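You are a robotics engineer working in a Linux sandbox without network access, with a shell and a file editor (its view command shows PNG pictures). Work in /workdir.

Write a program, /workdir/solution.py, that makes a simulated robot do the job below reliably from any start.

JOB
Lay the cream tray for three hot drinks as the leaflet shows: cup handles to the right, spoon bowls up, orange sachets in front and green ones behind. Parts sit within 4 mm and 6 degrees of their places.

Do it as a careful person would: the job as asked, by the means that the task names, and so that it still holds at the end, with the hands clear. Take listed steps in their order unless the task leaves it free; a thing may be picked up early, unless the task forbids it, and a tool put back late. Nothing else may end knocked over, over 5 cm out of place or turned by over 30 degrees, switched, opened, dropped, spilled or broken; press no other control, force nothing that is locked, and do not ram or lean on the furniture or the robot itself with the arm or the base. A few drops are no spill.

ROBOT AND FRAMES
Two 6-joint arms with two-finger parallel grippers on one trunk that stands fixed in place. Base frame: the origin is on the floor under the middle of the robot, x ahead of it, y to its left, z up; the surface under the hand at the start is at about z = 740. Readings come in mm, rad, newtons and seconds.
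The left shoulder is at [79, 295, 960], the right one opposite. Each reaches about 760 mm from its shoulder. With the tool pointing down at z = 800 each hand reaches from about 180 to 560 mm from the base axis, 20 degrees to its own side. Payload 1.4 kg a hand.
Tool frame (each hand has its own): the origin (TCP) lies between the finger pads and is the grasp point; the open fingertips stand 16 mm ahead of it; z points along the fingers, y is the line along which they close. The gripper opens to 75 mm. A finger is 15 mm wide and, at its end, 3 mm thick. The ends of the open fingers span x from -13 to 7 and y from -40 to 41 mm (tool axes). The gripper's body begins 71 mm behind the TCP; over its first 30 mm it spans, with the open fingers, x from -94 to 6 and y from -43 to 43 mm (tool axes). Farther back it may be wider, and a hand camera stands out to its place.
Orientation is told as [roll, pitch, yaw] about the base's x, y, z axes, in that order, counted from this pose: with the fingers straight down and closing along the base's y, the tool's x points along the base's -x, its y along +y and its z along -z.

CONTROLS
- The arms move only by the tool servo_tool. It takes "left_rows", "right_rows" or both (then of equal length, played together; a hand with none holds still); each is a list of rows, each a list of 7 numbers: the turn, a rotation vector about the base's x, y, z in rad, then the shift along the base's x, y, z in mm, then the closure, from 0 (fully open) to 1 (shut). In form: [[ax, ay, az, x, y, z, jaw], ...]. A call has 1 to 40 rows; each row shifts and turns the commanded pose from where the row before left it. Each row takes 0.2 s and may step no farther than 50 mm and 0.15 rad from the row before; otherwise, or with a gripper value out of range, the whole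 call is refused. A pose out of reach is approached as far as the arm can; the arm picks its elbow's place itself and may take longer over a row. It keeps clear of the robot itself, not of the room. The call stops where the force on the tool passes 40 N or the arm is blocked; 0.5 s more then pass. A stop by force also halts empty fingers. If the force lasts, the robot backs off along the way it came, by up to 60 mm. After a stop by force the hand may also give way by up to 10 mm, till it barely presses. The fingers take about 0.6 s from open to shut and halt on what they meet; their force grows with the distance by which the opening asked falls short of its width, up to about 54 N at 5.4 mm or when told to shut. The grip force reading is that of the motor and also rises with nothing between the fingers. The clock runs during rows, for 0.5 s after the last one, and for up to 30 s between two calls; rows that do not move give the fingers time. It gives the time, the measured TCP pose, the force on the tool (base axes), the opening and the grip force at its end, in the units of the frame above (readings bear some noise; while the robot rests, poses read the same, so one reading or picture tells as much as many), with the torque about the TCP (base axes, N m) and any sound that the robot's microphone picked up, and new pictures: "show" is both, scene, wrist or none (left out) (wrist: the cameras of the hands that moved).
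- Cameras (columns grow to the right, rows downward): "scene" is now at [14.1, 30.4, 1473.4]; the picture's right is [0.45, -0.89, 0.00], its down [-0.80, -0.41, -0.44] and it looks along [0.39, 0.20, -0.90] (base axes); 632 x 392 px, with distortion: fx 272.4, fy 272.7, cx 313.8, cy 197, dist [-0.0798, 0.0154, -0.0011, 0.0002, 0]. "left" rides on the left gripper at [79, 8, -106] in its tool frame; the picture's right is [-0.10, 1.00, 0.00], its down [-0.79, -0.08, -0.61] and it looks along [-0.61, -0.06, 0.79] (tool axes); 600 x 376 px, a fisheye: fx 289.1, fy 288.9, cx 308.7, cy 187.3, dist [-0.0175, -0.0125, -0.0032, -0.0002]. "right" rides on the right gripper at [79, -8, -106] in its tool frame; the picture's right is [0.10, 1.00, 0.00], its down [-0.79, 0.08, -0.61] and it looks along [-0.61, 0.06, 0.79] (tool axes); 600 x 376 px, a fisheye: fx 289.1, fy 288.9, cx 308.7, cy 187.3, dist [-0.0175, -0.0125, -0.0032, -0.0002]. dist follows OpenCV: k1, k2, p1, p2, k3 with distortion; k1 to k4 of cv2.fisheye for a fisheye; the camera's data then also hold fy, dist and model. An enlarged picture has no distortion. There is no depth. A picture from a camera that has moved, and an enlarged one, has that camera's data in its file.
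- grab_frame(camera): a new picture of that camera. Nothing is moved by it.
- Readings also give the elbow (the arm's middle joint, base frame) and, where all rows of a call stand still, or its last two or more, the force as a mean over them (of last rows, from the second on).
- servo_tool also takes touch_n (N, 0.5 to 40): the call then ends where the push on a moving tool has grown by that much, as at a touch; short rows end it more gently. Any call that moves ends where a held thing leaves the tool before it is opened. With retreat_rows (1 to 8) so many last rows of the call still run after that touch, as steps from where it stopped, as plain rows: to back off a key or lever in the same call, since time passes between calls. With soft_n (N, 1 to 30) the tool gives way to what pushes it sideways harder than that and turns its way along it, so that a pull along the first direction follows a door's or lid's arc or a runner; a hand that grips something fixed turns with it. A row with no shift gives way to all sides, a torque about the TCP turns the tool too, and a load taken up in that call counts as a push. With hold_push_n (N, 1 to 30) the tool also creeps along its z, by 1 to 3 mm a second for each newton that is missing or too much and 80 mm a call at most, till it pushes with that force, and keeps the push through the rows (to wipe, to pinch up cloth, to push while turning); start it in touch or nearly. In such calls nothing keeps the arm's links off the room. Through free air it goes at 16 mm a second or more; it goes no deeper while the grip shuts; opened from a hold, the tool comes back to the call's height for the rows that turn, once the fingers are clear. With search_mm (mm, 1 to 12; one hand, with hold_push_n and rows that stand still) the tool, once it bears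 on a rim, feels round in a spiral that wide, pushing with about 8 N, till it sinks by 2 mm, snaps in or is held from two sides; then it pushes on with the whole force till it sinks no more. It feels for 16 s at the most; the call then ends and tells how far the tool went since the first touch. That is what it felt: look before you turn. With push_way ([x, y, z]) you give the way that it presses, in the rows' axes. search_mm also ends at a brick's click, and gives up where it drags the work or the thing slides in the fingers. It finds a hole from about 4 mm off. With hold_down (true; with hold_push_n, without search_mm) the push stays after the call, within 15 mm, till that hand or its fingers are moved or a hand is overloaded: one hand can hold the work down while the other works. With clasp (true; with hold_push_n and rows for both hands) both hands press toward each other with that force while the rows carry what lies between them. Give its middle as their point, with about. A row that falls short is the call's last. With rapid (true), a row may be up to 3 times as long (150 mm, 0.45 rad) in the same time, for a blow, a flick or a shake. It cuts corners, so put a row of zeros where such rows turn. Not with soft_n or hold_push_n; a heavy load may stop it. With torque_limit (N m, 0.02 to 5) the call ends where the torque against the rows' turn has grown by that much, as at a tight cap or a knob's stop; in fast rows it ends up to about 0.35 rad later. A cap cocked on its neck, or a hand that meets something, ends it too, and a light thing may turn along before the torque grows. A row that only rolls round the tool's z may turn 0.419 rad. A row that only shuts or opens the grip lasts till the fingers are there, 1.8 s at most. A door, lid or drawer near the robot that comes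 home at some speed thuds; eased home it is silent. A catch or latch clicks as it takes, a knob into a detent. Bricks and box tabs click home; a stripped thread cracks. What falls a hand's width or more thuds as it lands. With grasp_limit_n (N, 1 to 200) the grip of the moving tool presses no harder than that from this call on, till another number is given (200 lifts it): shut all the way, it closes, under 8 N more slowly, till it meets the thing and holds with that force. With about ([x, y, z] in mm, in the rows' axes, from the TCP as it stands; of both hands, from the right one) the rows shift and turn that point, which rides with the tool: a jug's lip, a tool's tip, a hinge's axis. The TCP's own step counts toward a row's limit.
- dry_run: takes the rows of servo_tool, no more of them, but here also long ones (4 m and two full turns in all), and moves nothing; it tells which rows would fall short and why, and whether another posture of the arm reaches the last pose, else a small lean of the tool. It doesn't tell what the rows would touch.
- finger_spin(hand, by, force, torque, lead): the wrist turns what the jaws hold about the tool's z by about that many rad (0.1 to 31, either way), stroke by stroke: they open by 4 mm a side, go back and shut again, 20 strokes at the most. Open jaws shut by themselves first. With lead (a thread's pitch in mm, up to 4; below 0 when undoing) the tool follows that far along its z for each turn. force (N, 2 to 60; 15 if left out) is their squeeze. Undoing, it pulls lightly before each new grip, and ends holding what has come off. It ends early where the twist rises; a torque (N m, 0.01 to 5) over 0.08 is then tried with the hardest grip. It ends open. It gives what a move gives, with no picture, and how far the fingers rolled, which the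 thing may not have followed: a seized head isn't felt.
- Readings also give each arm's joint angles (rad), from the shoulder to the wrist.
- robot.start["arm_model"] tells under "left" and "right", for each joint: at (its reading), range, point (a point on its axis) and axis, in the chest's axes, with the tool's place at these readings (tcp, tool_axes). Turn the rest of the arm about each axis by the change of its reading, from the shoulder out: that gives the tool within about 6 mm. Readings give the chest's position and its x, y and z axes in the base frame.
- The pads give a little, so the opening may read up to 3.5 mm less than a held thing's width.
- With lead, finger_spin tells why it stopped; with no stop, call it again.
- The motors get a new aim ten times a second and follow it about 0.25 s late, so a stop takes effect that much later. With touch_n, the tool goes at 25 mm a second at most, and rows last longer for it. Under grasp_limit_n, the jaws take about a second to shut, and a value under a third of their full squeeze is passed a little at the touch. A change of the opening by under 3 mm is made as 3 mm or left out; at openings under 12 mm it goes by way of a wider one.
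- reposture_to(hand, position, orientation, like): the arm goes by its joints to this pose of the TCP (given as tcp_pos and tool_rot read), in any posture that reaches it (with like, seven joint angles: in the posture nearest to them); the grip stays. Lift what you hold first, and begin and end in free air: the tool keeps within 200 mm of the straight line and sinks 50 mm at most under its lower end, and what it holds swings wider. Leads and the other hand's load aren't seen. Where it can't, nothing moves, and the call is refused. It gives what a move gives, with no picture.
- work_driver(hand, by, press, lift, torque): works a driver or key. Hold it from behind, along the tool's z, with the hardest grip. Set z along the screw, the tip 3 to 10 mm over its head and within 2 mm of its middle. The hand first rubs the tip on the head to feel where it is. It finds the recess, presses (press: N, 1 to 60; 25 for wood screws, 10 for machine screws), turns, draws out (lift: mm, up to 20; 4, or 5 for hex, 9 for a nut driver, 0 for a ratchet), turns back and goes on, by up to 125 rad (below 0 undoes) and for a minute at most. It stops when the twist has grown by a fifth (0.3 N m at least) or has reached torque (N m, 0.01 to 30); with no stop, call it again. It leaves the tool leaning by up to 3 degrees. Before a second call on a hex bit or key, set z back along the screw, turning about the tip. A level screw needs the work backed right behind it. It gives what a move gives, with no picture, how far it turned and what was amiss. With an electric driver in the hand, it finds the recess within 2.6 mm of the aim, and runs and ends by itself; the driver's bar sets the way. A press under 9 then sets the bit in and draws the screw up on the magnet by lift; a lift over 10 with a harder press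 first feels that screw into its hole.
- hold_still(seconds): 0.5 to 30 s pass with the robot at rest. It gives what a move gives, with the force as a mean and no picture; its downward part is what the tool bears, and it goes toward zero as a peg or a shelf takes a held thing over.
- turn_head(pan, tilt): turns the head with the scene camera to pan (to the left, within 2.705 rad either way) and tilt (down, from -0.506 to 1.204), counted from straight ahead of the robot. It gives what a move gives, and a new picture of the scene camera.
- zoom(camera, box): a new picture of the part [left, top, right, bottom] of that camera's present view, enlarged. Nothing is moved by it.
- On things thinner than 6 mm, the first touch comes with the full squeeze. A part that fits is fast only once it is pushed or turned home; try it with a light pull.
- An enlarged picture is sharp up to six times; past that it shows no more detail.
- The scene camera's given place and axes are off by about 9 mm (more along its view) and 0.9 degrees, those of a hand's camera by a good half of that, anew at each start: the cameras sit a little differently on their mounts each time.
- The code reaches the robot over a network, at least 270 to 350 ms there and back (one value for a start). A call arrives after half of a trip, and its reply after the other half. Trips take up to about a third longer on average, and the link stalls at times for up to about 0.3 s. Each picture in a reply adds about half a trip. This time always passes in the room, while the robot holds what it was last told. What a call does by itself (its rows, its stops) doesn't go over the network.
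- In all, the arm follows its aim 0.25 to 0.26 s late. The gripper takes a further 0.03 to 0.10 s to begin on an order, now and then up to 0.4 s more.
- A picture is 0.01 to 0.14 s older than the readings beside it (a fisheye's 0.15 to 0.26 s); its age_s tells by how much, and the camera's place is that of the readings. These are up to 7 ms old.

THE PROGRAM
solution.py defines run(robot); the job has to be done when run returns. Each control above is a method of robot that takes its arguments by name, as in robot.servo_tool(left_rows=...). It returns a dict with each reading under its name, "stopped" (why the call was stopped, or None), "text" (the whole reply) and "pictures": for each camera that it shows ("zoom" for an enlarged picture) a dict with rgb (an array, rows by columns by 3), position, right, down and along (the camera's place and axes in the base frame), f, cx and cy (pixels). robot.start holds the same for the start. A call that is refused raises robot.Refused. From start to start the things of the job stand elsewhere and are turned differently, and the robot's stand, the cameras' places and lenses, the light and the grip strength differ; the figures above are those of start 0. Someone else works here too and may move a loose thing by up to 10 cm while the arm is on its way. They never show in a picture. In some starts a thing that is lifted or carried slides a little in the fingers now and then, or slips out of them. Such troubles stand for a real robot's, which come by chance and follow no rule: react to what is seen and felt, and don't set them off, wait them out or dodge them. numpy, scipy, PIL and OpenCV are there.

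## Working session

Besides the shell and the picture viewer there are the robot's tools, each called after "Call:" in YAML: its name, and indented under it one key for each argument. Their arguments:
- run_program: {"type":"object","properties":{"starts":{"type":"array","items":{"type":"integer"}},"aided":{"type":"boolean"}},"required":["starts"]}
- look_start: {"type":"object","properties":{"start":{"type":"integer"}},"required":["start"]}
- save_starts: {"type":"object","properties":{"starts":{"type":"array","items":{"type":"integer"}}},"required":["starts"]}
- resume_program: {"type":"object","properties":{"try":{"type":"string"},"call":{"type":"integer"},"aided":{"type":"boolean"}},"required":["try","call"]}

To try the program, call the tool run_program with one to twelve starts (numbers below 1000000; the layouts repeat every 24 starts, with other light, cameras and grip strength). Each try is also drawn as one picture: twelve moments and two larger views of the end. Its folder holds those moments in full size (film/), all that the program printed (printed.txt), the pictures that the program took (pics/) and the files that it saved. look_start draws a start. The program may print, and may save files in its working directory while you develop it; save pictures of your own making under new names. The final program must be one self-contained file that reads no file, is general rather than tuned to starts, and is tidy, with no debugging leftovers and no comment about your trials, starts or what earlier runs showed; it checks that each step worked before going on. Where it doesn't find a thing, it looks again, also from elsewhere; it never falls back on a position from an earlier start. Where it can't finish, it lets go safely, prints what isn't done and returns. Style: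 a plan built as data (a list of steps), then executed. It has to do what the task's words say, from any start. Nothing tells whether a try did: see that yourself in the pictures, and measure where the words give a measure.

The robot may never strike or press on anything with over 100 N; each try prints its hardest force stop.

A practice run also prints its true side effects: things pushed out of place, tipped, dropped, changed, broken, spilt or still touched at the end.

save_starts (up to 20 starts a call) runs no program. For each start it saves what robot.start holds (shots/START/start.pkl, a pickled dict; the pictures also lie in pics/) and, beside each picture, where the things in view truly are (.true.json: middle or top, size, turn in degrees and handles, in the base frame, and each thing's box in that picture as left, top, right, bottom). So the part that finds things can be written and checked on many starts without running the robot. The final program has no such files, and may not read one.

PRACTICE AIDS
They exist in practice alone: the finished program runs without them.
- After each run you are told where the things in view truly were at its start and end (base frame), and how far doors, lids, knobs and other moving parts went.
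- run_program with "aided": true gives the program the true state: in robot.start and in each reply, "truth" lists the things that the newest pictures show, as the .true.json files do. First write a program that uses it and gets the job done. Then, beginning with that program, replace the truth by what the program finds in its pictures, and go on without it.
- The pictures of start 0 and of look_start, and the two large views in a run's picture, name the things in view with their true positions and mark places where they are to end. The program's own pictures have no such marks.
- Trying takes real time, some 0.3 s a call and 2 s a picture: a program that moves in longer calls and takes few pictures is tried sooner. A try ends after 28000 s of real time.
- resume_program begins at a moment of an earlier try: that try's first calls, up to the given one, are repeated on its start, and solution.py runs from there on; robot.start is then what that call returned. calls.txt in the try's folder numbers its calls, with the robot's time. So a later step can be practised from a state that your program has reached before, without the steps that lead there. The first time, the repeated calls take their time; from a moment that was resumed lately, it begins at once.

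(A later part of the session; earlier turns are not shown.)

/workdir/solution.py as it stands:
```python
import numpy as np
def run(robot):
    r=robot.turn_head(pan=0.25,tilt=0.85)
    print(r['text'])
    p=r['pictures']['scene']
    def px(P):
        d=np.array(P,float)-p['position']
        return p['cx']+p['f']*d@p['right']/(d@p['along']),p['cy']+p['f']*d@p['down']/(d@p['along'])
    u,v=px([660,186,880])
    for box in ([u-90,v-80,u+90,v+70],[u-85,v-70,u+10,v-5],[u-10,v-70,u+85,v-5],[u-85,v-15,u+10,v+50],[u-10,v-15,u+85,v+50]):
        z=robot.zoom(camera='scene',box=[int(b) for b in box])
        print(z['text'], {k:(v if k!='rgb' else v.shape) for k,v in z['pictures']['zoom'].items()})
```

View /workdir/m.png

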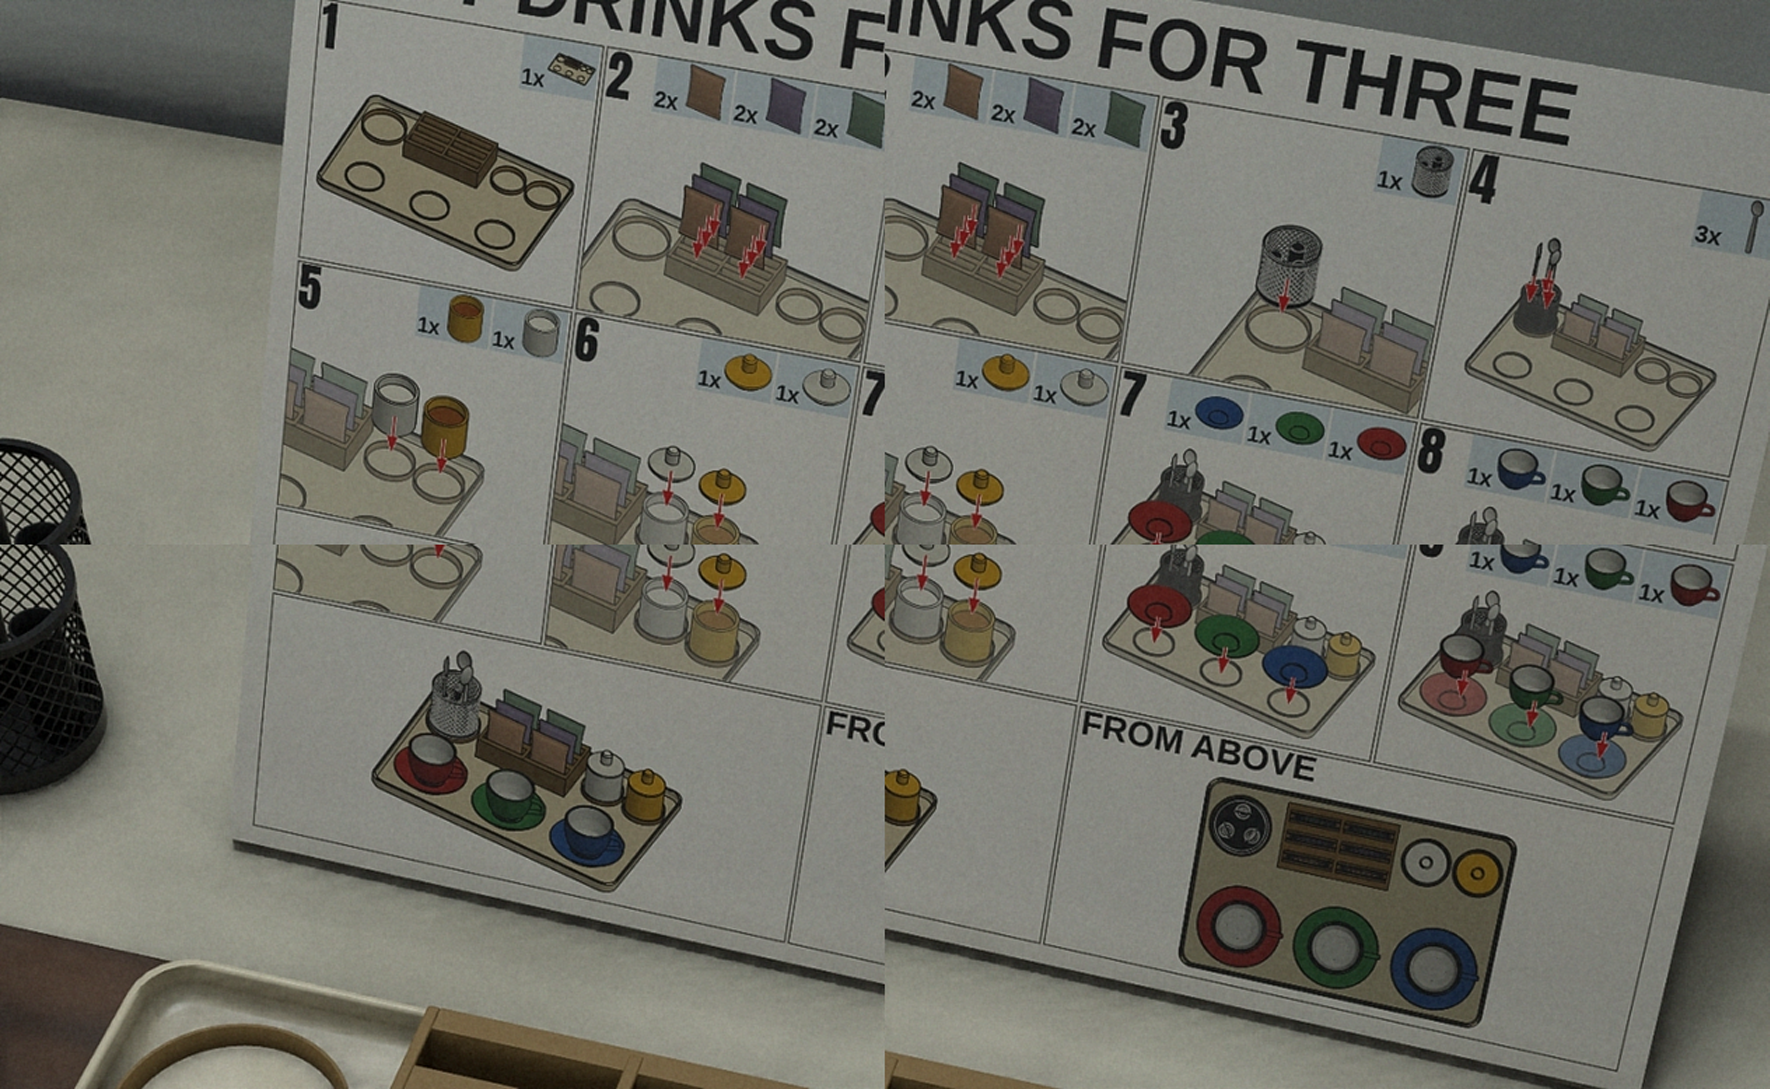

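View /workdir/runs/003_start1/film.png

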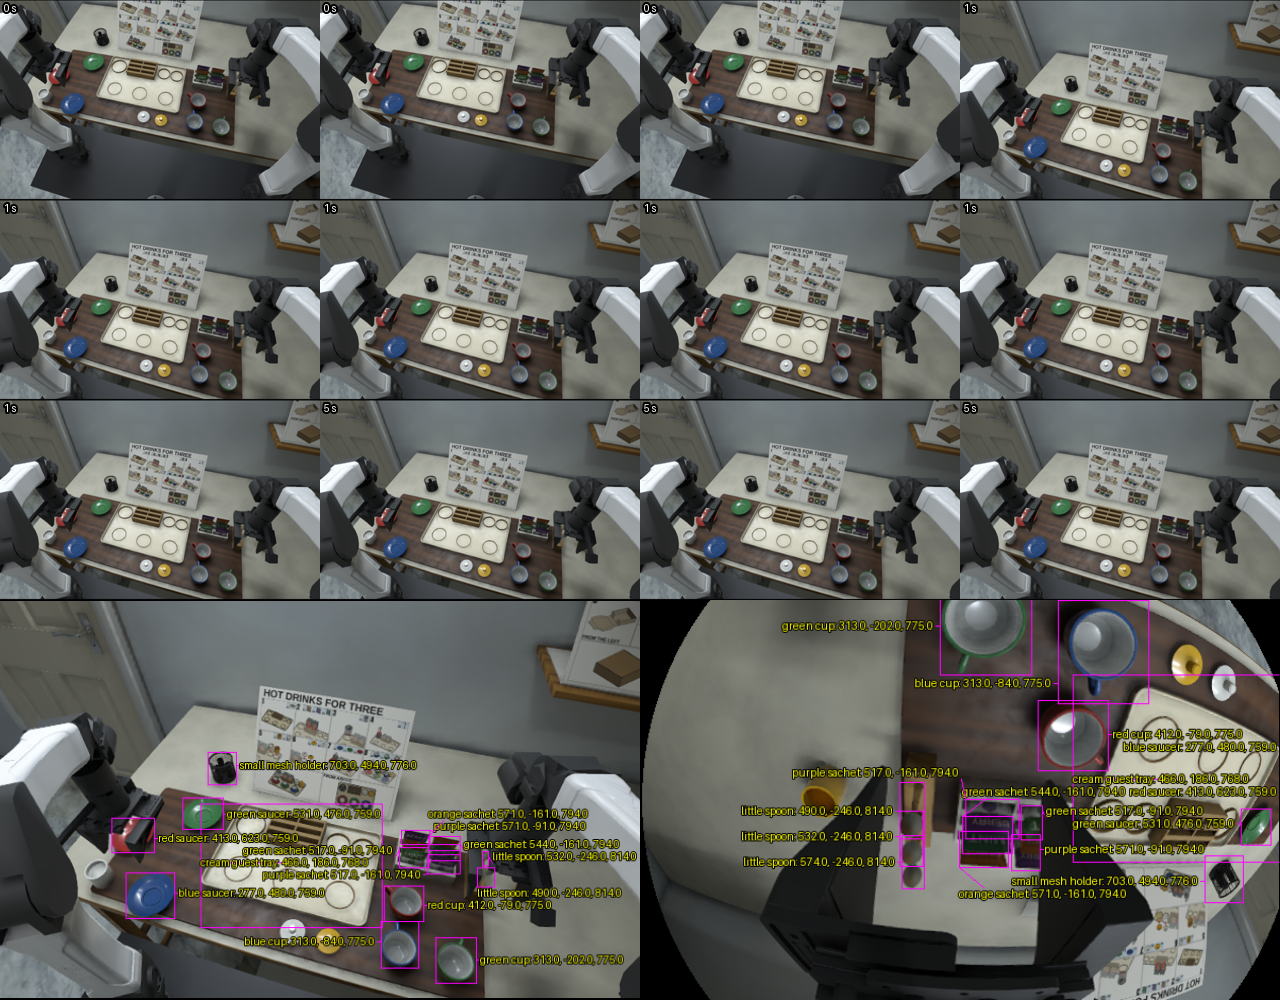

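```bash
cd /workdir; cat > summ.py <<'E'
import json,pickle,glob,numpy as np
for s in range(24):
    st=pickle.load(open(f'shots/{s}/start.pkl','rb'))
    things={}
    for c in ['scene','left','right']:
        for t in json.load(open(f'shots/{s}/pics/000_{c}.true.json'))['things']:
            things[(t['name'],tuple(t['centre']))]=t
    tr=[t for t in things.values() if 'tray' in t['name']][0]
    o=f"{s} tray {tr['centre'][:2]} {tr['yaw']}: "
    for k,t in sorted(things.items()):
        if t is tr: continue
        n=t['name'].split(); n=n[0][0]+n[-1][:3]
        if 'sac' in n and n!='osac' : continue
        if 'spo' in n and 'lspo' in o: continue
        o+=f"{n}({t['centre'][0]:.0f},{t['centre'][1]:.0f}"+(f",{t['yaw']:.0f}" if 'sau' not in n else '')+(f",T{t['tilt']}" if t['tilt'] else '')+") "
    print(o)
E
python3 summ.py
```

```text
0 tray [420.0, 270.0] -90.0: bcup(267,0,10) bsau(265,555) gcup(266,-118,-15) gsau(498,553) lspo(443,-162,-90) osac(525,-77,-90) rcup(366,5,60) rsau(387,739,T15) shol(594,785,174) 
1 tray [466.0, 186.0] -90.0: bcup(313,-84,10) bsau(277,480) gcup(313,-202,-15) gsau(531,476) lspo(490,-246,-90) osac(571,-161,-90) rcup(412,-79,60) rsau(413,623) shol(703,494,71) 
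2 tray [420.0, 220.0] -90.0: bcup(267,-50,10) bsau(265,505) gcup(279,-177,-128) gsau(551,527) lspo(443,-212,-90) osac(525,-127,-90) rcup(366,-45,60) rsau(360,615) shol(494,659,171) 
3 tray [420.0, 220.0] -90.0: bcup(267,-50,10) bsau(246,532) gcup(267,-168,-15) gsau(485,510) lspo(444,-212,-90) osac(525,-127,-90) rcup(366,-45,60) rsau(351,688,T16) shol(691,535,108) 
4 tray [470.0, 170.0] -90.0: bcup(317,-100,10) bsau(300,469) gcup(341,-207,0) gsau(650,670) lspo(493,-262,-90) osac(575,-177,-90) rcup(416,-95,60) rsau(479,497) shol(712,491,-28) 
5 tray [416.0, 235.0] -91.0: bcup(260,-33,9) bsau(265,522) gcup(258,-151,-16) gsau(584,574,T10) lspo(435,-197,-91) osac(517,-113,-91) rcup(359,-29,59) rsau(367,676) shol(528,743,164) 
6 tray [420.0, 170.0] -90.0: bcup(267,-100,10) bsau(265,455) gcup(267,-218,-15) gsau(485,460) lspo(444,-262,-90) osac(525,-177,-90) rcup(366,-95,60) rsau(245,668,T3) shol(654,546,-131) 
7 tray [416.0, 301.0] -91.0: bcup(260,32,9) bsau(264,587) gcup(259,-86,-16) gsau(484,590) lspo(435,-131,-91) osac(518,-47,-91) rcup(359,37,59) rsau(379,788,T10) shol(550,744,-39) 
8 tray [412.0, 152.0] -90.0: bcup(260,-118,10) bsau(257,437) gcup(284,-245,50) gsau(453,488) lspo(437,-280,-90) osac(518,-195,-90) rcup(359,-113,60) rsau(366,695) shol(651,488,13) 
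9 tray [420.0, 220.0] -90.0: bcup(267,-50,10) bsau(265,505) gcup(267,-168,-15) gsau(485,510) lspo(444,-212,-90) osac(525,-127,-90) rcup(366,-45,60) rsau(367,684,T18) shol(607,672,114) 
10 tray [470.0, 170.0] -90.0: bcup(317,-100,10) bsau(315,455) gcup(317,-218,-15) gsau(535,460) lspo(494,-262,-90) osac(575,-177,-90) rcup(416,-95,60) rsau(428,639,T15) shol(721,486,-98) 
11 tray [420.0, 170.0] -90.0: bcup(267,-100,10) bsau(265,455) gcup(253,-238,-28) gsau(676,500) lspo(443,-262,-90) osac(525,-177,-90) rcup(366,-95,60) rsau(360,565) shol(485,722,-66) 
12 tray [470.0, 170.0] -90.0: bcup(317,-100,10) bsau(364,454) gcup(330,-225,-36) gsau(708,490) lspo(493,-262,-90) osac(575,-177,-90) rcup(416,-95,60) rsau(432,674) shol(620,695,16) 
13 tray [470.0, 120.0] -90.0: bcup(317,-150,10) bsau(315,405) gcup(317,-268,-15) gsau(715,419) lspo(494,-312,-90) osac(575,-227,-90) rcup(416,-145,60) rsau(410,515) shol(533,592,5,T14) 
14 tray [470.0, 141.0] -90.0: bcup(316,-129,10) bsau(315,426) gcup(316,-247,-15) gsau(535,431) lspo(493,-291,-90) osac(574,-206,-90) rcup(415,-124,60) rsau(414,591) shol(664,544,55) 
15 tray [420.0, 270.0] -90.0: bcup(267,0,10) bsau(265,555) gcup(263,-137,-69) gsau(485,560) lspo(444,-162,-90) osac(525,-77,-90) rcup(366,5,60) rsau(388,711) shol(588,730,-1,T9) 
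16 tray [418.0, 208.0] -90.0: bcup(266,-62,10) bsau(282,497) gcup(266,-180,-15) gsau(469,487) lspo(443,-224,-90) osac(524,-138,-90) rcup(365,-57,60) rsau(364,655) shol(582,608,97,T10) 
17 tray [420.0, 270.0] -90.0: bcup(267,0,10) bsau(265,555) gcup(266,-118,-15) gsau(569,580,T15) lspo(444,-162,-90) osac(525,-77,-90) rcup(366,5,60) rsau(365,715) shol(501,717,-171) 
18 tray [420.0, 120.0] -90.0: bcup(267,-150,10) bsau(287,421) gcup(266,-268,-15) gsau(485,410) lspo(443,-312,-90) osac(525,-227,-90) rcup(366,-145,60) rsau(383,589,T15) shol(534,628,-21) 
19 tray [468.0, 241.0] -89.0: bcup(318,-31,11) bsau(311,524) gcup(319,-149,-14) gsau(502,512) lspo(496,-191,-89) osac(577,-105,-89) rcup(417,-25,61) rsau(480,780) shol(700,599,-65) 
20 tray [420.0, 170.0] -90.0: bcup(267,-100,10) bsau(265,455) gcup(267,-218,-15) gsau(570,451,T14) lspo(444,-262,-90,T1) osac(525,-177,-90) rcup(366,-95,60) rsau(371,596) shol(557,622,-111) 
21 tray [420.0, 270.0] -90.0: bcup(267,0,10) bsau(265,555) gcup(266,-118,-15) gsau(485,560) lspo(444,-162,-90) osac(525,-77,-90) rcup(366,5,60) rsau(360,665) shol(726,599,44) 
22 tray [470.0, 133.0] -90.0: bcup(316,-136,10) bsau(374,422) gcup(315,-255,-15) gsau(536,423) lspo(492,-299,-90) osac(574,-214,-90) rcup(415,-132,60) rsau(380,605,T14) shol(625,537,69,T13) 
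23 tray [470.0, 220.0] -90.0: bcup(317,-50,10) bsau(315,505) gcup(287,-181,-94) gsau(578,554) lspo(493,-212,-90) osac(575,-127,-90) rcup(416,-45,60) rsau(410,615) shol(473,733,-7) 
```

View /workdir/m1.png

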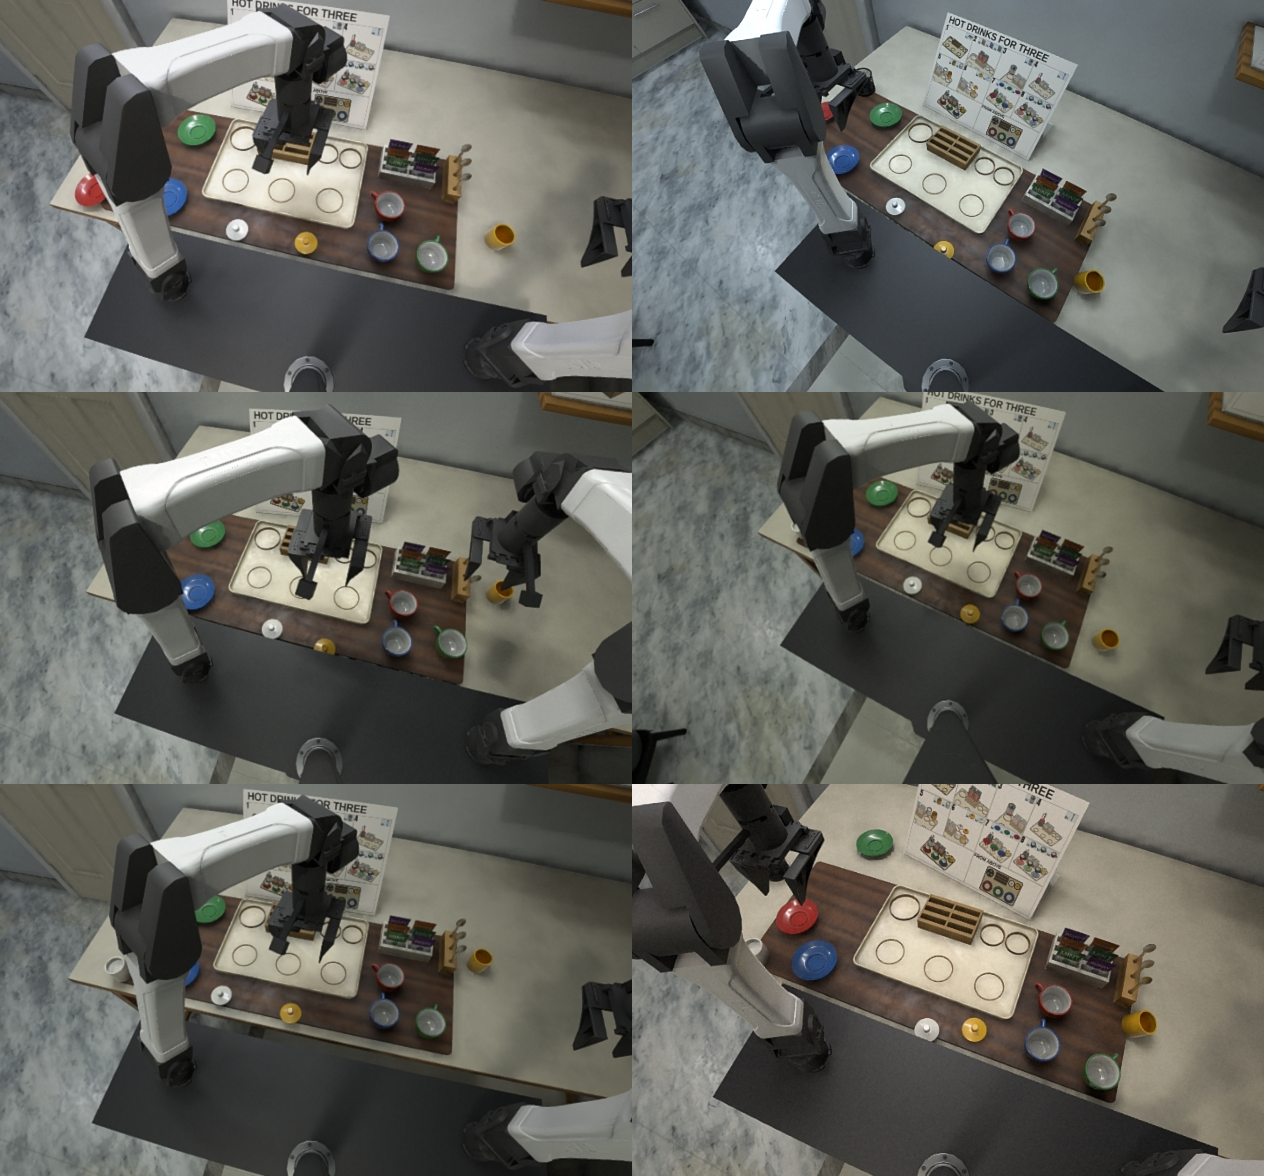

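View /workdir/m2.png

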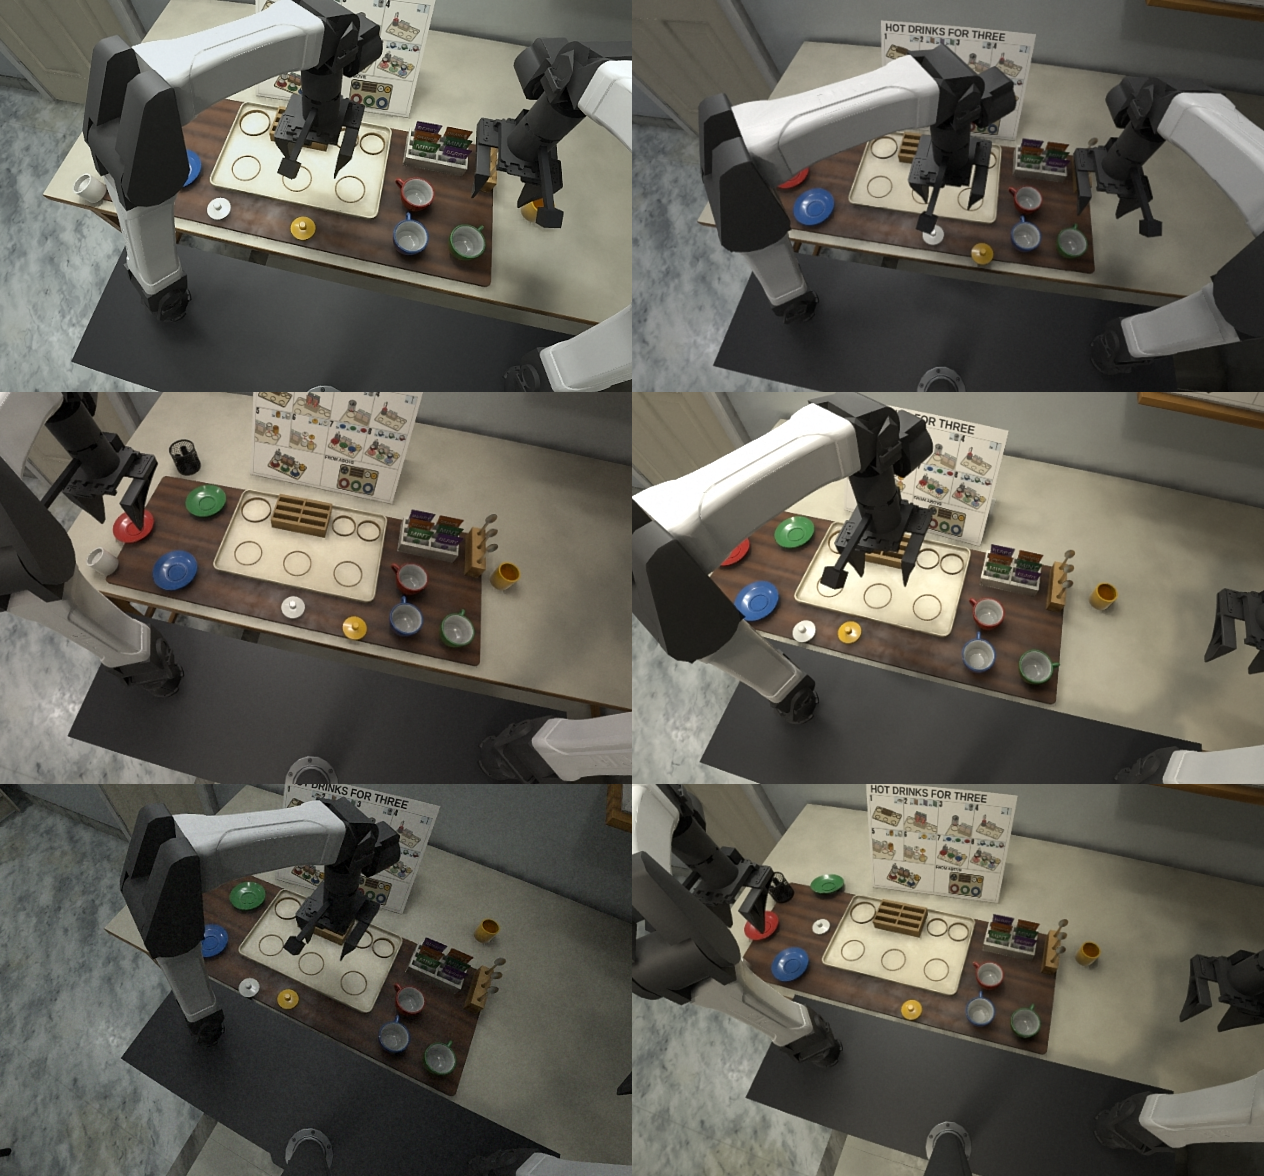

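View /workdir/m3.png

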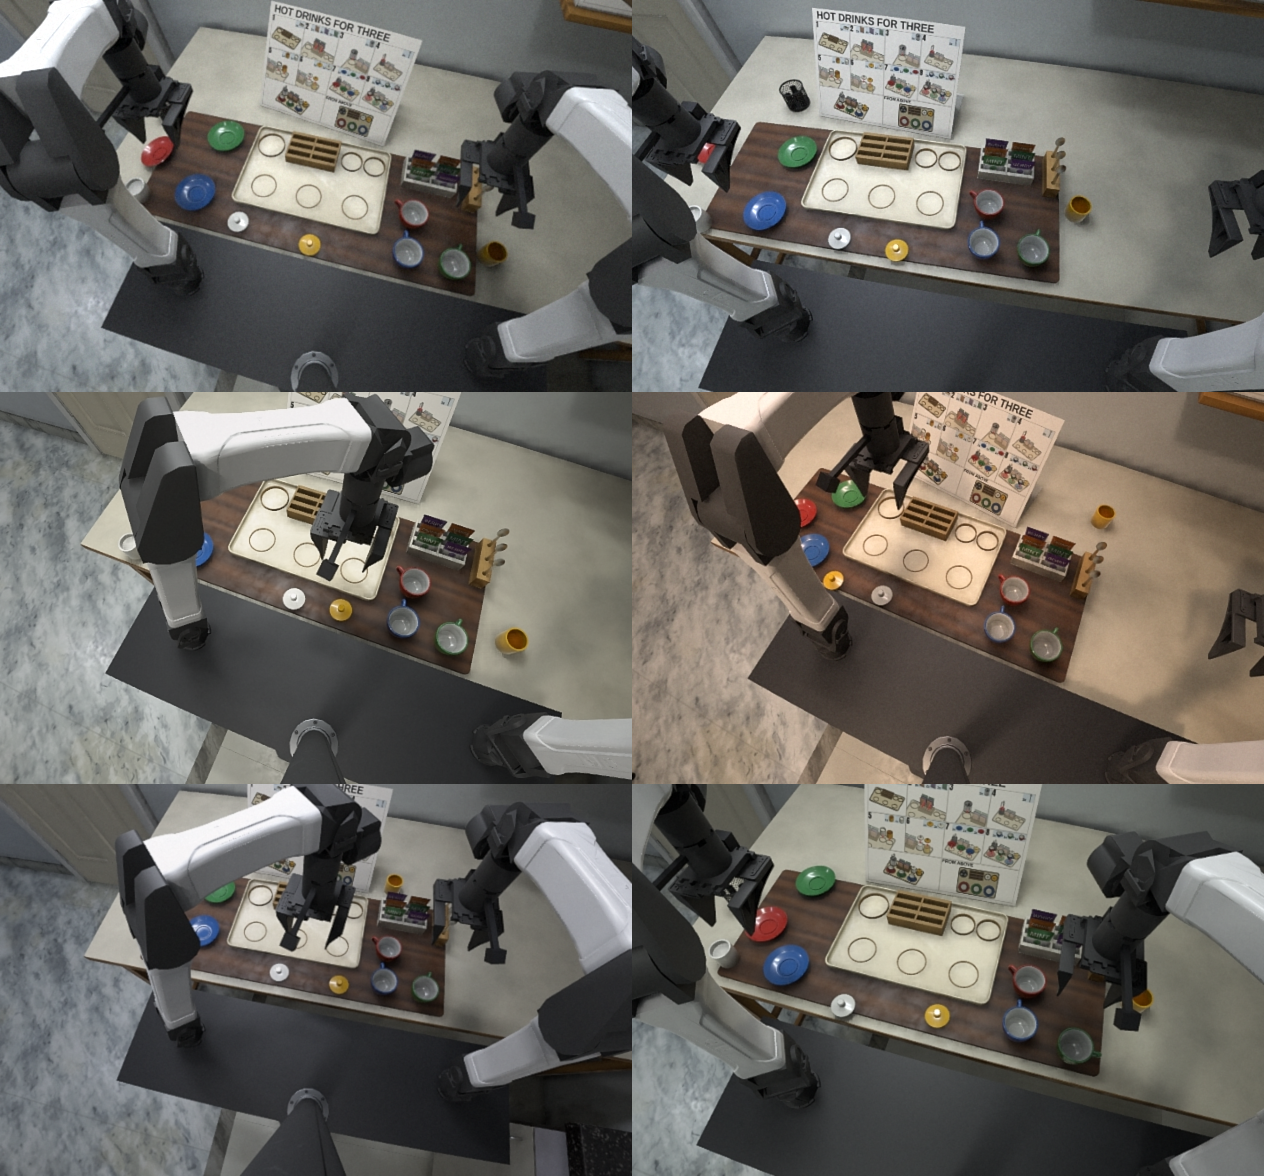

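```bash
mkdir -p /workdir/dev && cd /workdir; cat > dev/kin0.py <<'E'
import pickle,numpy as np
from scipy.spatial.transform import Rotation as Rot
np.set_printoptions(precision=3,suppress=True,linewidth=160)
def fk(m,q):
    R=np.eye(3);p=np.zeros(3)
    for i in range(7):
        a=np.array(m['axis'][i]);n=np.linalg.norm(a)
        if n==0: continue
        r=Rot.from_rotvec(a/n*(q[i]-m['at'][i])).as_matrix();c=np.array(m['point'][i])
        p=p+R@(c-r@c);R=R@r
    return R@np.array(m['tcp'])+p,R@np.array(m['tool_axes']).T,R,p
S=[pickle.load(open(f'shots/{s}/start.pkl','rb')) for s in range(24)]
for h in ('left','right'):
    m=S[0]['arm_model'][h]
    for s in S[:6]:
        mm=s['arm_model'][h]
        p,R,_,_=fk(m,mm['at'])
        print(h,p-mm['tcp'],Rot.from_matrix(R@np.array(mm['tool_axes'])).as_rotvec(degrees=True),np.array(s[h+'_tcp_pos'])-s['chest position']-mm['tcp'])
    # zero pose
    q=np.zeros(7)
    for i in range(7):
        qq=np.array(m['at']);qq[:i]=0
        _,_,R,p=fk(m,qq);print(i,R@m['point'][i]+p,R@m['axis'][i])
    print(fk(m,q)[:2])
for s in S[:8]:
    for h in ('left','right'):
        c=s['pictures'][h];R=Rot.from_euler('xyz',s[h+'_tool_rot']).as_matrix()@np.diag([-1,1,-1])
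        print(h,R.T@(c['position']-s[h+'_tcp_pos']),R.T@c['right'],R.T@c['along'],c['f'],c['fy'],c['cx'],c['cy'],c['dist'],c['rgb'].shape)
    c=s['pictures']['scene'];print(c['position'],c['f'],c['cx'],c['cy'],c['dist'],c['rgb'].shape)
E
python3 dev/kin0.py
```

```text
left [0. 0. 0.] [-0. -0. -0.] [-0.1 -0.1  0. ]
left [ 0.028 -0.092  0.06 ] [ 0.007 -0.001 -0.003] [-0.1  0.   0.1]
left [ 0.039  0.011 -0.048] [ 0.003 -0.002  0.004] [0.  0.1 0.2]
left [ 0.047 -0.     0.05 ] [ 0.004 -0.006  0.003] [ 0.1  0.1 -0.1]
left [-0.032 -0.026  0.012] [ 0.001  0.003 -0.004] [-0.1  0.1  0. ]
left [ 0.01  -0.063  0.035] [ 0.01  -0.011 -0.006] [-0.   0.1  0.1]
0 [ 60.  300.  -40.9] [ 0.  0. -1.]
1 [ 79.961 299.924   0.   ] [-0.  1.  0.]
2 [ 79.961 299.924   0.   ] [0. 0. 0.]
3 [ 79.995 300.02  264.019] [-0.  1.  0.]
4 [ 20.034 300.018 509.058] [-0.  1.  0.]
5 [-19.46  299.982 583.029] [-1. -0.  0.]
6 [ 20.098 264.652 582.997] [ 0.  1. -0.]
(array([ 64.07 , 133.703, 582.994]), array([[ 1., -0., -0.],
       [ 0.,  0., -1.],
       [ 0.,  1.,  0.]]))
right [0. 0. 0.] [-0.  0.  0.] [0.  0.  0.1]
right [0.004 0.058 0.094] [-0.006 -0.007 -0.003] [-0.1  0.   0.1]
right [0.004 0.02  0.09 ] [-0.006  0.005 -0.003] [ 0.  -0.1  0. ]
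right [-0.035  0.045  0.041] [-0.006  0.006 -0.009] [ 0.2  0.2 -0.2]
right [0.001 0.087 0.043] [-0.004 -0.01   0.001] [-0.3  0.  -0.1]
right [ 0.03  -0.025  0.064] [-0.004  0.    -0.011] [ 0.2 -0.1  0.2]
0 [  60.  -300.   -40.9] [0. 0. 1.]
1 [  79.991 -299.954    0.   ] [0. 1. 0.]
2 [  79.991 -299.954    0.   ] [0. 0. 0.]
3 [  79.967 -300.011  264.04 ] [0. 1. 0.]
4 [  19.938 -300.02   509.031] [ 0.  1. -0.]
5 [ -19.588 -299.935  583.082] [ 1. -0.  0.]
6 [  19.865 -264.691  583.146] [0. 1. 0.]
(array([  63.933, -133.701,  583.11 ]), array([[ 1., -0.,  0.],
       [-0.,  0.,  1.],
       [ 0., -1.,  0.]]))
left [  79.317    7.909 -106.18 ] [-0.095  0.995  0.002] [-0.608 -0.06   0.792] 289.1 288.9 308.7 187.3 [-0.018 -0.013 -0.003 -0.   ] (376, 600, 3)
right [  78.993   -7.892 -106.2  ] [0.099 0.995 0.001] [-0.607  0.059  0.792] 289.1 288.9 308.7 187.3 [-0.018 -0.013 -0.003 -0.   ] (376, 600, 3)
[  14.1   30.4 1473.4] 272.4 313.8 197.0 [-0.08   0.015 -0.001  0.     0.   ] (392, 632, 3)
left [  79.636    7.927 -106.182] [-0.098  0.995  0.001] [-0.608 -0.061  0.791] 289.1 288.9 308.7 187.3 [-0.018 -0.013 -0.003 -0.   ] (376, 600, 3)
right [  79.859   -7.921 -106.296] [0.097 0.995 0.   ] [-0.608  0.059  0.792] 289.1 288.9 308.7 187.3 [-0.018 -0.013 -0.003 -0.   ] (376, 600, 3)
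[  21.8   13.7 1475. ] 342.7 313.8 197.0 [-0.08   0.015 -0.001  0.     0.   ] (392, 632, 3)
left [  79.746    7.557 -105.912] [-0.096  0.995  0.   ] [-0.609 -0.059  0.791] 289.1 288.9 308.7 187.3 [-0.018 -0.013 -0.003 -0.   ] (376, 600, 3)
right [  79.998   -7.955 -106.231] [0.098 0.995 0.001] [-0.609  0.06   0.791] 289.1 288.9 308.7 187.3 [-0.018 -0.013 -0.003 -0.   ] (376, 600, 3)
[  24.9   12.8 1477.6] 279.8 313.8 197.0 [-0.08   0.015 -0.001  0.     0.   ] (392, 632, 3)
left [  79.574    8.008 -106.176] [-0.1    0.995  0.001] [-0.61  -0.062  0.79 ] 289.1 288.9 308.7 187.3 [-0.018 -0.013 -0.003 -0.   ] (376, 600, 3)
right [  79.042   -8.187 -106.13 ] [0.097 0.995 0.   ] [-0.61   0.059  0.79 ] 289.1 288.9 308.7 187.3 [-0.018 -0.013 -0.003 -0.   ] (376, 600, 3)
[  21.1   20.2 1475.8] 306.2 313.8 197.0 [-0.08   0.015 -0.001  0.     0.   ] (392, 632, 3)
left [  80.111    7.588 -106.184] [-0.097  0.995 -0.001] [-0.61  -0.059  0.79 ] 289.1 288.9 308.7 187.3 [-0.018 -0.013 -0.003 -0.   ] (376, 600, 3)
right [  79.768   -7.835 -106.404] [ 0.099  0.995 -0.001] [-0.608  0.061  0.791] 289.1 288.9 308.7 187.3 [-0.018 -0.013 -0.003 -0.   ] (376, 600, 3)
[  23.4   14.5 1476.5] 323.4 313.8 197.0 [-0.08   0.015 -0.001  0.     0.   ] (392, 632, 3)
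left [  79.668    7.513 -106.203] [-0.098  0.995 -0.001] [-0.609 -0.06   0.791] 289.1 288.9 308.7 187.3 [-0.018 -0.013 -0.003 -0.   ] (376, 600, 3)
right [  79.784   -7.898 -106.15 ] [ 0.096  0.995 -0.   ] [-0.61   0.059  0.79 ] 289.1 288.9 308.7 187.3 [-0.018 -0.013 -0.003 -0.   ] (376, 600, 3)
[  21.7   17.3 1475.6] 296.1 313.8 197.0 [-0.08   0.015 -0.001  0.     0.   ] (392, 632, 3)
left [  80.073    7.806 -106.062] [-0.097  0.995 -0.001] [-0.61  -0.059  0.79 ] 289.1 288.9 308.7 187.3 [-0.018 -0.013 -0.003 -0.   ] (376, 600, 3)
right [  79.98    -7.943 -105.904] [ 0.098  0.995 -0.002] [-0.61   0.061  0.79 ] 289.1 288.9 308.7 187.3 [-0.018 -0.013 -0.003 -0.   ] (376, 600, 3)
[  18.2   16.  1472.5] 307.2 313.8 197.0 [-0.08   0.015 -0.001  0.     0.   ] (392, 632, 3)
left [  79.641    7.827 -105.875] [-0.099  0.995  0.   ] [-0.609 -0.06   0.791] 289.1 288.9 308.7 187.3 [-0.018 -0.013 -0.003 -0.   ] (376, 600, 3)
right [  78.92    -7.868 -105.908] [ 0.096  0.995 -0.002] [-0.61  0.06  0.79] 289.1 288.9 308.7 187.3 [-0.018 -0.013 -0.003 -0.   ] (376, 600, 3)
[  14.    39.2 1477.2] 286.7 313.8 197.0 [-0.08   0.015 -0.001  0.     0.   ] (392, 632, 3)
```

```bash
cd /workdir; cat > dev/base0.py <<'E'
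import numpy as np, pickle, cv2
from scipy.spatial.transform import Rotation as Rot
np.set_printoptions(precision=2,suppress=True,linewidth=160)
DOWN=np.diag([-1.,1.,-1.])
def rv(v): return Rot.from_rotvec(v).as_matrix()
def rz(d): return rv([0,0,np.radians(d)])
def ry(d): return rv([0,np.radians(d),0])
def rx(d): return rv([np.radians(d),0,0])
def log(R): return Rot.from_matrix(R).as_rotvec()
def tool(head,lean=0,roll=0): return rz(head)@ry(-lean)@rz(roll)@DOWN
class Arm:
    def __init__(s,robot,h):
        s.r=robot;s.h=h;s.read(robot.start);s.cp,s.cR=s.p.copy(),s.R.copy();s.jaw=0
    def read(s,r):
        s.last=r;s.p=np.array(r[s.h+'_tcp_pos'],float);s.R=Rot.from_euler('xyz',r[s.h+'_tool_rot']).as_matrix()@DOWN
    def go(s,p,R,step=40,turn=.13,**k):
        d=np.array(p,float)-s.cp;w=log(R@s.cR.T)
        n=int(max(1,np.ceil(np.linalg.norm(d)/step),np.ceil(np.linalg.norm(w)/turn)))
        rows=[[*(w/n),*(d/n),s.jaw]]*n
        r=s.r.servo_tool(**{s.h+'_rows':[[float(x) for x in a] for a in rows]},**k)
        s.cp=np.array(p,float);s.cR=R;s.read(r)
        print(s.h,'t',r['clock'],'to',s.cp,'err',s.p-s.cp,np.degrees(log(s.R@R.T)),'F',r[s.h+'_wrist_force'],r['stopped'])
        return r
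def project(c,P):
    d=np.array(P,float)-c['position'];x,y,z=d@c['right'],d@c['down'],d@c['along']
    if c.get('model')=='fisheye':
        r=np.hypot(x,y);t=np.arctan2(r,z);k=c['dist'];s=t*(1+k[0]*t**2+k[1]*t**4+k[2]*t**6+k[3]*t**8)/r
        return c['cx']+c['f']*x*s,c['cy']+c['fy']*y*s
    x,y=x/z,y/z
    if 'dist' in c:
        r=x*x+y*y;k=c['dist'];s=1+k[0]*r+k[1]*r*r;x,y=x*s,y*s
    return c['cx']+c['f']*x,c['cy']+c['f']*y
def zoom(robot,name,c,P,w):
    u,v=project(c,P);h=w*c['rgb'].shape[0]/c['rgb'].shape[1]
    H,W=c['rgb'].shape[:2]
    u=np.clip(u,w/2,W-w/2);v=np.clip(v,h/2,H-h/2)
    z=robot.zoom(camera=name,box=[float(u-w/2),float(v-h/2),float(u+w/2),float(v+h/2)])
    return z['pictures']['zoom']
E
cat dev/base0.py > solution.py; cat >> solution.py <<'E'
def run(robot):
    L=Arm(robot,'left');R=Arm(robot,'right')
    R.go([250,-450,1000],tool(-30))
    L.go([200,560,1050],tool(60))
    c=robot.turn_head(pan=0.3,tilt=1.0)['pictures']['scene']
    for P in ([520,320,760],[540,200,770],[540,60,760],[400,186,750],[545,-125,800],[530,-246,820],[360,-80,780],[290,90,760],[531,476,760],[703,494,776],[480,-330,770]):
        zoom(robot,'scene',c,P,100)
    # leaflet close-up
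    r=L.go([480,200,980],tool(-10,35),show='wrist');c=r['pictures']['left']
    r=L.go([520,150,930],tool(-10,20),show='wrist');c=r['pictures']['left']
    r=L.go([520,150,1000],tool(-10,50),show='wrist');c=r['pictures']['left']
    r=L.go([650,480,900],tool(15,40),show='wrist');c=r['pictures']['left']
    zoom(robot,'left',c,[703,494,790],200)
    r=L.go([380,560,900],tool(40,0),show='wrist');c=r['pictures']['left']
    r=L.go([260,640,880],tool(60,0),show='wrist');c=r['pictures']['left']
    r=R.go([500,-200,950],tool(10,15),show='wrist');c=r['pictures']['right']
    zoom(robot,'right',c,[530,-246,820],200)
    zoom(robot,'right',c,[545,-125,800],200)
    r=R.go([340,-120,880],tool(20,0),show='wrist');c=r['pictures']['right']
    R.jaw=1;r=R.go([340,-120,880],tool(20,0));r=R.go([340,-120,880],tool(20,0),show='wrist');print(r['text'])
E
```

```text
(no output)
```

Call:
run_program:
  starts: [1]
  aided: true

```text
start 1: the program ran to its end; ended at 37 s after 27 calls; force stops 0; side effects: none; picture: runs/004_start1/film.png
truly, at the start (base frame, mm): cream guest tray middle [466.0, 186.0, 768.0], turned -90.0 degrees; red saucer middle [413.0, 623.0, 759.0], turned 99.0 degrees; red cup middle [412.0, -79.0, 775.0], turned 60.0 degrees; green saucer middle [531.0, 476.0, 759.0], turned -90.0 degrees; green cup middle [313.0, -202.0, 775.0], turned -15.0 degrees; blue saucer middle [277.0, 480.0, 759.0], turned -3.0 degrees; blue cup middle [313.0, -84.0, 775.0], turned 10.0 degrees; small mesh holder middle [703.0, 494.0, 776.0], turned 71.0 degrees; little spoon middle [490.0, -246.0, 814.0], turned -90.0 degrees; little spoon middle [532.0, -246.0, 814.0], turned -90.0 degrees; little spoon middle [574.0, -246.0, 814.0], turned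 -90.0 degrees; green sachet middle [544.0, -161.0, 794.0], turned -90.0 degrees; green sachet middle [517.0, -91.0, 794.0], turned -90.0 degrees; purple sachet middle [571.0, -91.0, 794.0], turned -90.0 degrees; purple sachet middle [517.0, -161.0, 794.0], turned -90.0 degrees; orange sachet middle [571.0, -161.0, 794.0], turned -90.0 degrees
truly, at the end (base frame, mm): cream guest tray middle [466.0, 186.0, 768.0], turned -90.0 degrees; red saucer middle [413.0, 623.0, 759.0], turned 99.0 degrees; red cup middle [412.0, -79.0, 775.0], turned 60.0 degrees; green saucer middle [531.0, 476.0, 759.0], turned -90.0 degrees; green cup middle [313.0, -202.0, 775.0], turned -15.0 degrees; blue saucer middle [277.0, 480.0, 759.0], turned -3.0 degrees; blue cup middle [313.0, -84.0, 775.0], turned 10.0 degrees; small mesh holder middle [703.0, 494.0, 776.0], turned 71.0 degrees; little spoon middle [490.0, -246.0, 814.0], turned -90.0 degrees; little spoon middle [532.0, -246.0, 814.0], turned -90.0 degrees; little spoon middle [574.0, -246.0, 814.0], turned -90.0 degrees; green sachet middle [544.0, -161.0, 794.0], turned -90.0 degrees; green sachet middle [517.0, -91.0, 794.0], turned -90.0 degrees; purple sachet middle [571.0, -91.0, 794.0], turned -90.0 degrees; purple sachet middle [517.0, -161.0, 794.0], turned -90.0 degrees; orange sachet middle [571.0, -161.0, 794.0], turned -90.0 degrees
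right t 2.1 to [ 250. -450. 1000.] err [ 1.5 -0.1 -0.1] [-0.3  -0.29 -0.83] F [-0.5, -0.4, -1.2] None
left t 4.5 to [ 200.  560. 1050.] err [ 16.5 -24.9 -21.7] [  0.86  -0.01 -14.9 ] F [-1.0, -2.1, -1.3] None
left t 15.6 to [480. 200. 980.] err [ 12.4 -26.6 -23.1] [  7.22  -0.12 -11.24] F [-0.9, 0.2, -0.9] None
left t 17.3 to [520. 150. 930.] err [ 25.8 -28.3 -18.4] [  4.72  -3.52 -13.75] F [-2.1, 1.0, -0.3] None
left t 19.3 to [ 520.  150. 1000.] err [ 10.3 -26.  -28.3] [10.67  0.41 -9.6 ] F [0.8, -1.3, 0.3] None
left t 22.4 to [650. 480. 900.] err [ 23.5 -23.5 -14. ] [  9.72   0.08 -10.03] F [-3.1, 0.2, -0.4] None
left t 25.7 to [380. 560. 900.] err [ 19.4 -24.  -23.4] [  0.72  -0.69 -13.99] F [1.0, 0.8, 0.2] None
left t 27.5 to [260. 640. 880.] err [ 15.5 -29.6 -21.6] [ -0.64   0.48 -13.99] F [2.0, 2.8, -0.5] None
right t 30.4 to [ 500. -200.  950.] err [-0.2  1.4  0. ] [ 0.79 -0.05 -0.62] F [-1.9, -0.3, -0.8] None
right t 33.6 to [ 340. -120.  880.] err [-1.8 -3.8 -0.9] [-0.76  0.57  0.69] F [1.6, 1.1, 0.0] None
right t 35.3 to [ 340. -120.  880.] err [-1.5 -2.6 -1. ] [-0.7   0.41  0.46] F [-0.6, 0.0, -0.2] None
right t 36.4 to [ 340. -120.  880.] err [-1.4 -2.6 -0.9] [-0.7   0.41  0.46] F [-0.6, 0.0, -0.8] None
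clock: 36.4
left_tcp_pos: [275.2, 611.8, 858.5]
left_tool_rot: [0.002, 0.009, 0.804]
left_wrist_force: [0.8, 1.0, -0.3]
left_mean force: [0.74, 1.01, -0.16]
left_torque: [-0.01, 0.0, 0.05]
left_grip_width: 75.0
left_finger_force: 0.1
left_joint angles: [-0.949, 0.661, 0.0, 1.431, 1.058, 1.573, -0.145]
left_elbow: [165.8, 447.9, 1168.0]
right_tcp_pos: [338.6, -122.6, 879.1]
right_tool_rot: [-0.009, 0.011, 0.357]
right_wrist_force: [-0.6, 0.0, -0.8]
right_mean force: [0.22, 0.17, -0.61]
right_torque: [-0.01, -0.02, 0.01]
right_grip_width: 0.0
right_finger_force: 37.4
right_joint angles: [0.545, 0.457, 0.0, 1.669, 1.028, 1.576, 0.187]
right_elbow: [177.0, -228.9, 1197.1]
right joints allow a turn about the tool's z of: [1.92, -2.269]
chest position: [0.1, 0.0, 959.9]
chest axes: [[1.0, 0.0, 0.0], [0.0, 1.0, 0.0], [0.0, 0.0, 1.0]]
head pan, tilt: [0.3, 1.0]
```

```bash
cd /workdir; ls runs; ls runs/*/pics | tail -70 | tr '\n' ' '
```

```text
003_start1
004_start1
000_scene.json 000_scene.png 001_scene.json 001_scene.png 002_zoom.json 002_zoom.png 003_zoom.json 003_zoom.png 004_zoom.json 004_zoom.png 005_zoom.json 005_zoom.png 006_zoom.json 006_zoom.png  runs/004_start1/pics: 000_left.json 000_left.png 000_right.json 000_right.png 000_scene.json 000_scene.png 003_scene.json 003_scene.png 004_zoom.json 004_zoom.png 005_zoom.json 005_zoom.png 006_zoom.json 006_zoom.png 007_zoom.json 007_zoom.png 008_zoom.json 008_zoom.png 009_zoom.json 009_zoom.png 010_zoom.json 010_zoom.png 011_zoom.json 011_zoom.png 012_zoom.json 012_zoom.png 014_zoom.json 014_zoom.png 015_zoom.json 015_zoom.png 016_left.json 016_left.png 017_left.json 017_left.png 019_left.json 019_left.png 020_left.json 020_left.png 022_zoom.json 022_zoom.png 023_left.json 023_left.png 024_left.json 024_left.png 026_right.json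 026_right.png 027_zoom.json 027_zoom.png 028_zoom.json 028_zoom.png 029_right.json 029_right.png 032_right.json 032_right.png 
```

```bash
cd /workdir; cat > mont.py <<'E'
import sys,cv2,numpy as np,glob
# mont.py out cols scale files...
out,cols,sc=sys.argv[1],int(sys.argv[2]),float(sys.argv[3])
ims=[]
for f in sys.argv[4:]:
    im=cv2.imread(f); im=cv2.resize(im,None,fx=sc,fy=sc,interpolation=cv2.INTER_CUBIC if sc>1 else cv2.INTER_AREA)
    cv2.putText(im,f.split('/')[-1][:-4],(4,14),0,.45,(0,255,255),1); ims.append(im)
H=max(i.shape[0] for i in ims);W=max(i.shape[1] for i in ims)
M=np.zeros((H*((len(ims)+cols-1)//cols),W*cols,3),np.uint8)
for k,i in enumerate(ims): M[k//cols*H:k//cols*H+i.shape[0],k%cols*W:k%cols*W+i.shape[1]]=i
cv2.imwrite(out,M)
E
cd runs/004_start1/pics; python3 ../../../mont.py /workdir/m.png 3 1 00[3-9]*.png 01[0-5]*.png; python3 ../../../mont.py /workdir/m1.png 3 1 01[6-9]*.png 02*.png 03*.png
```

```text
(no output)
```

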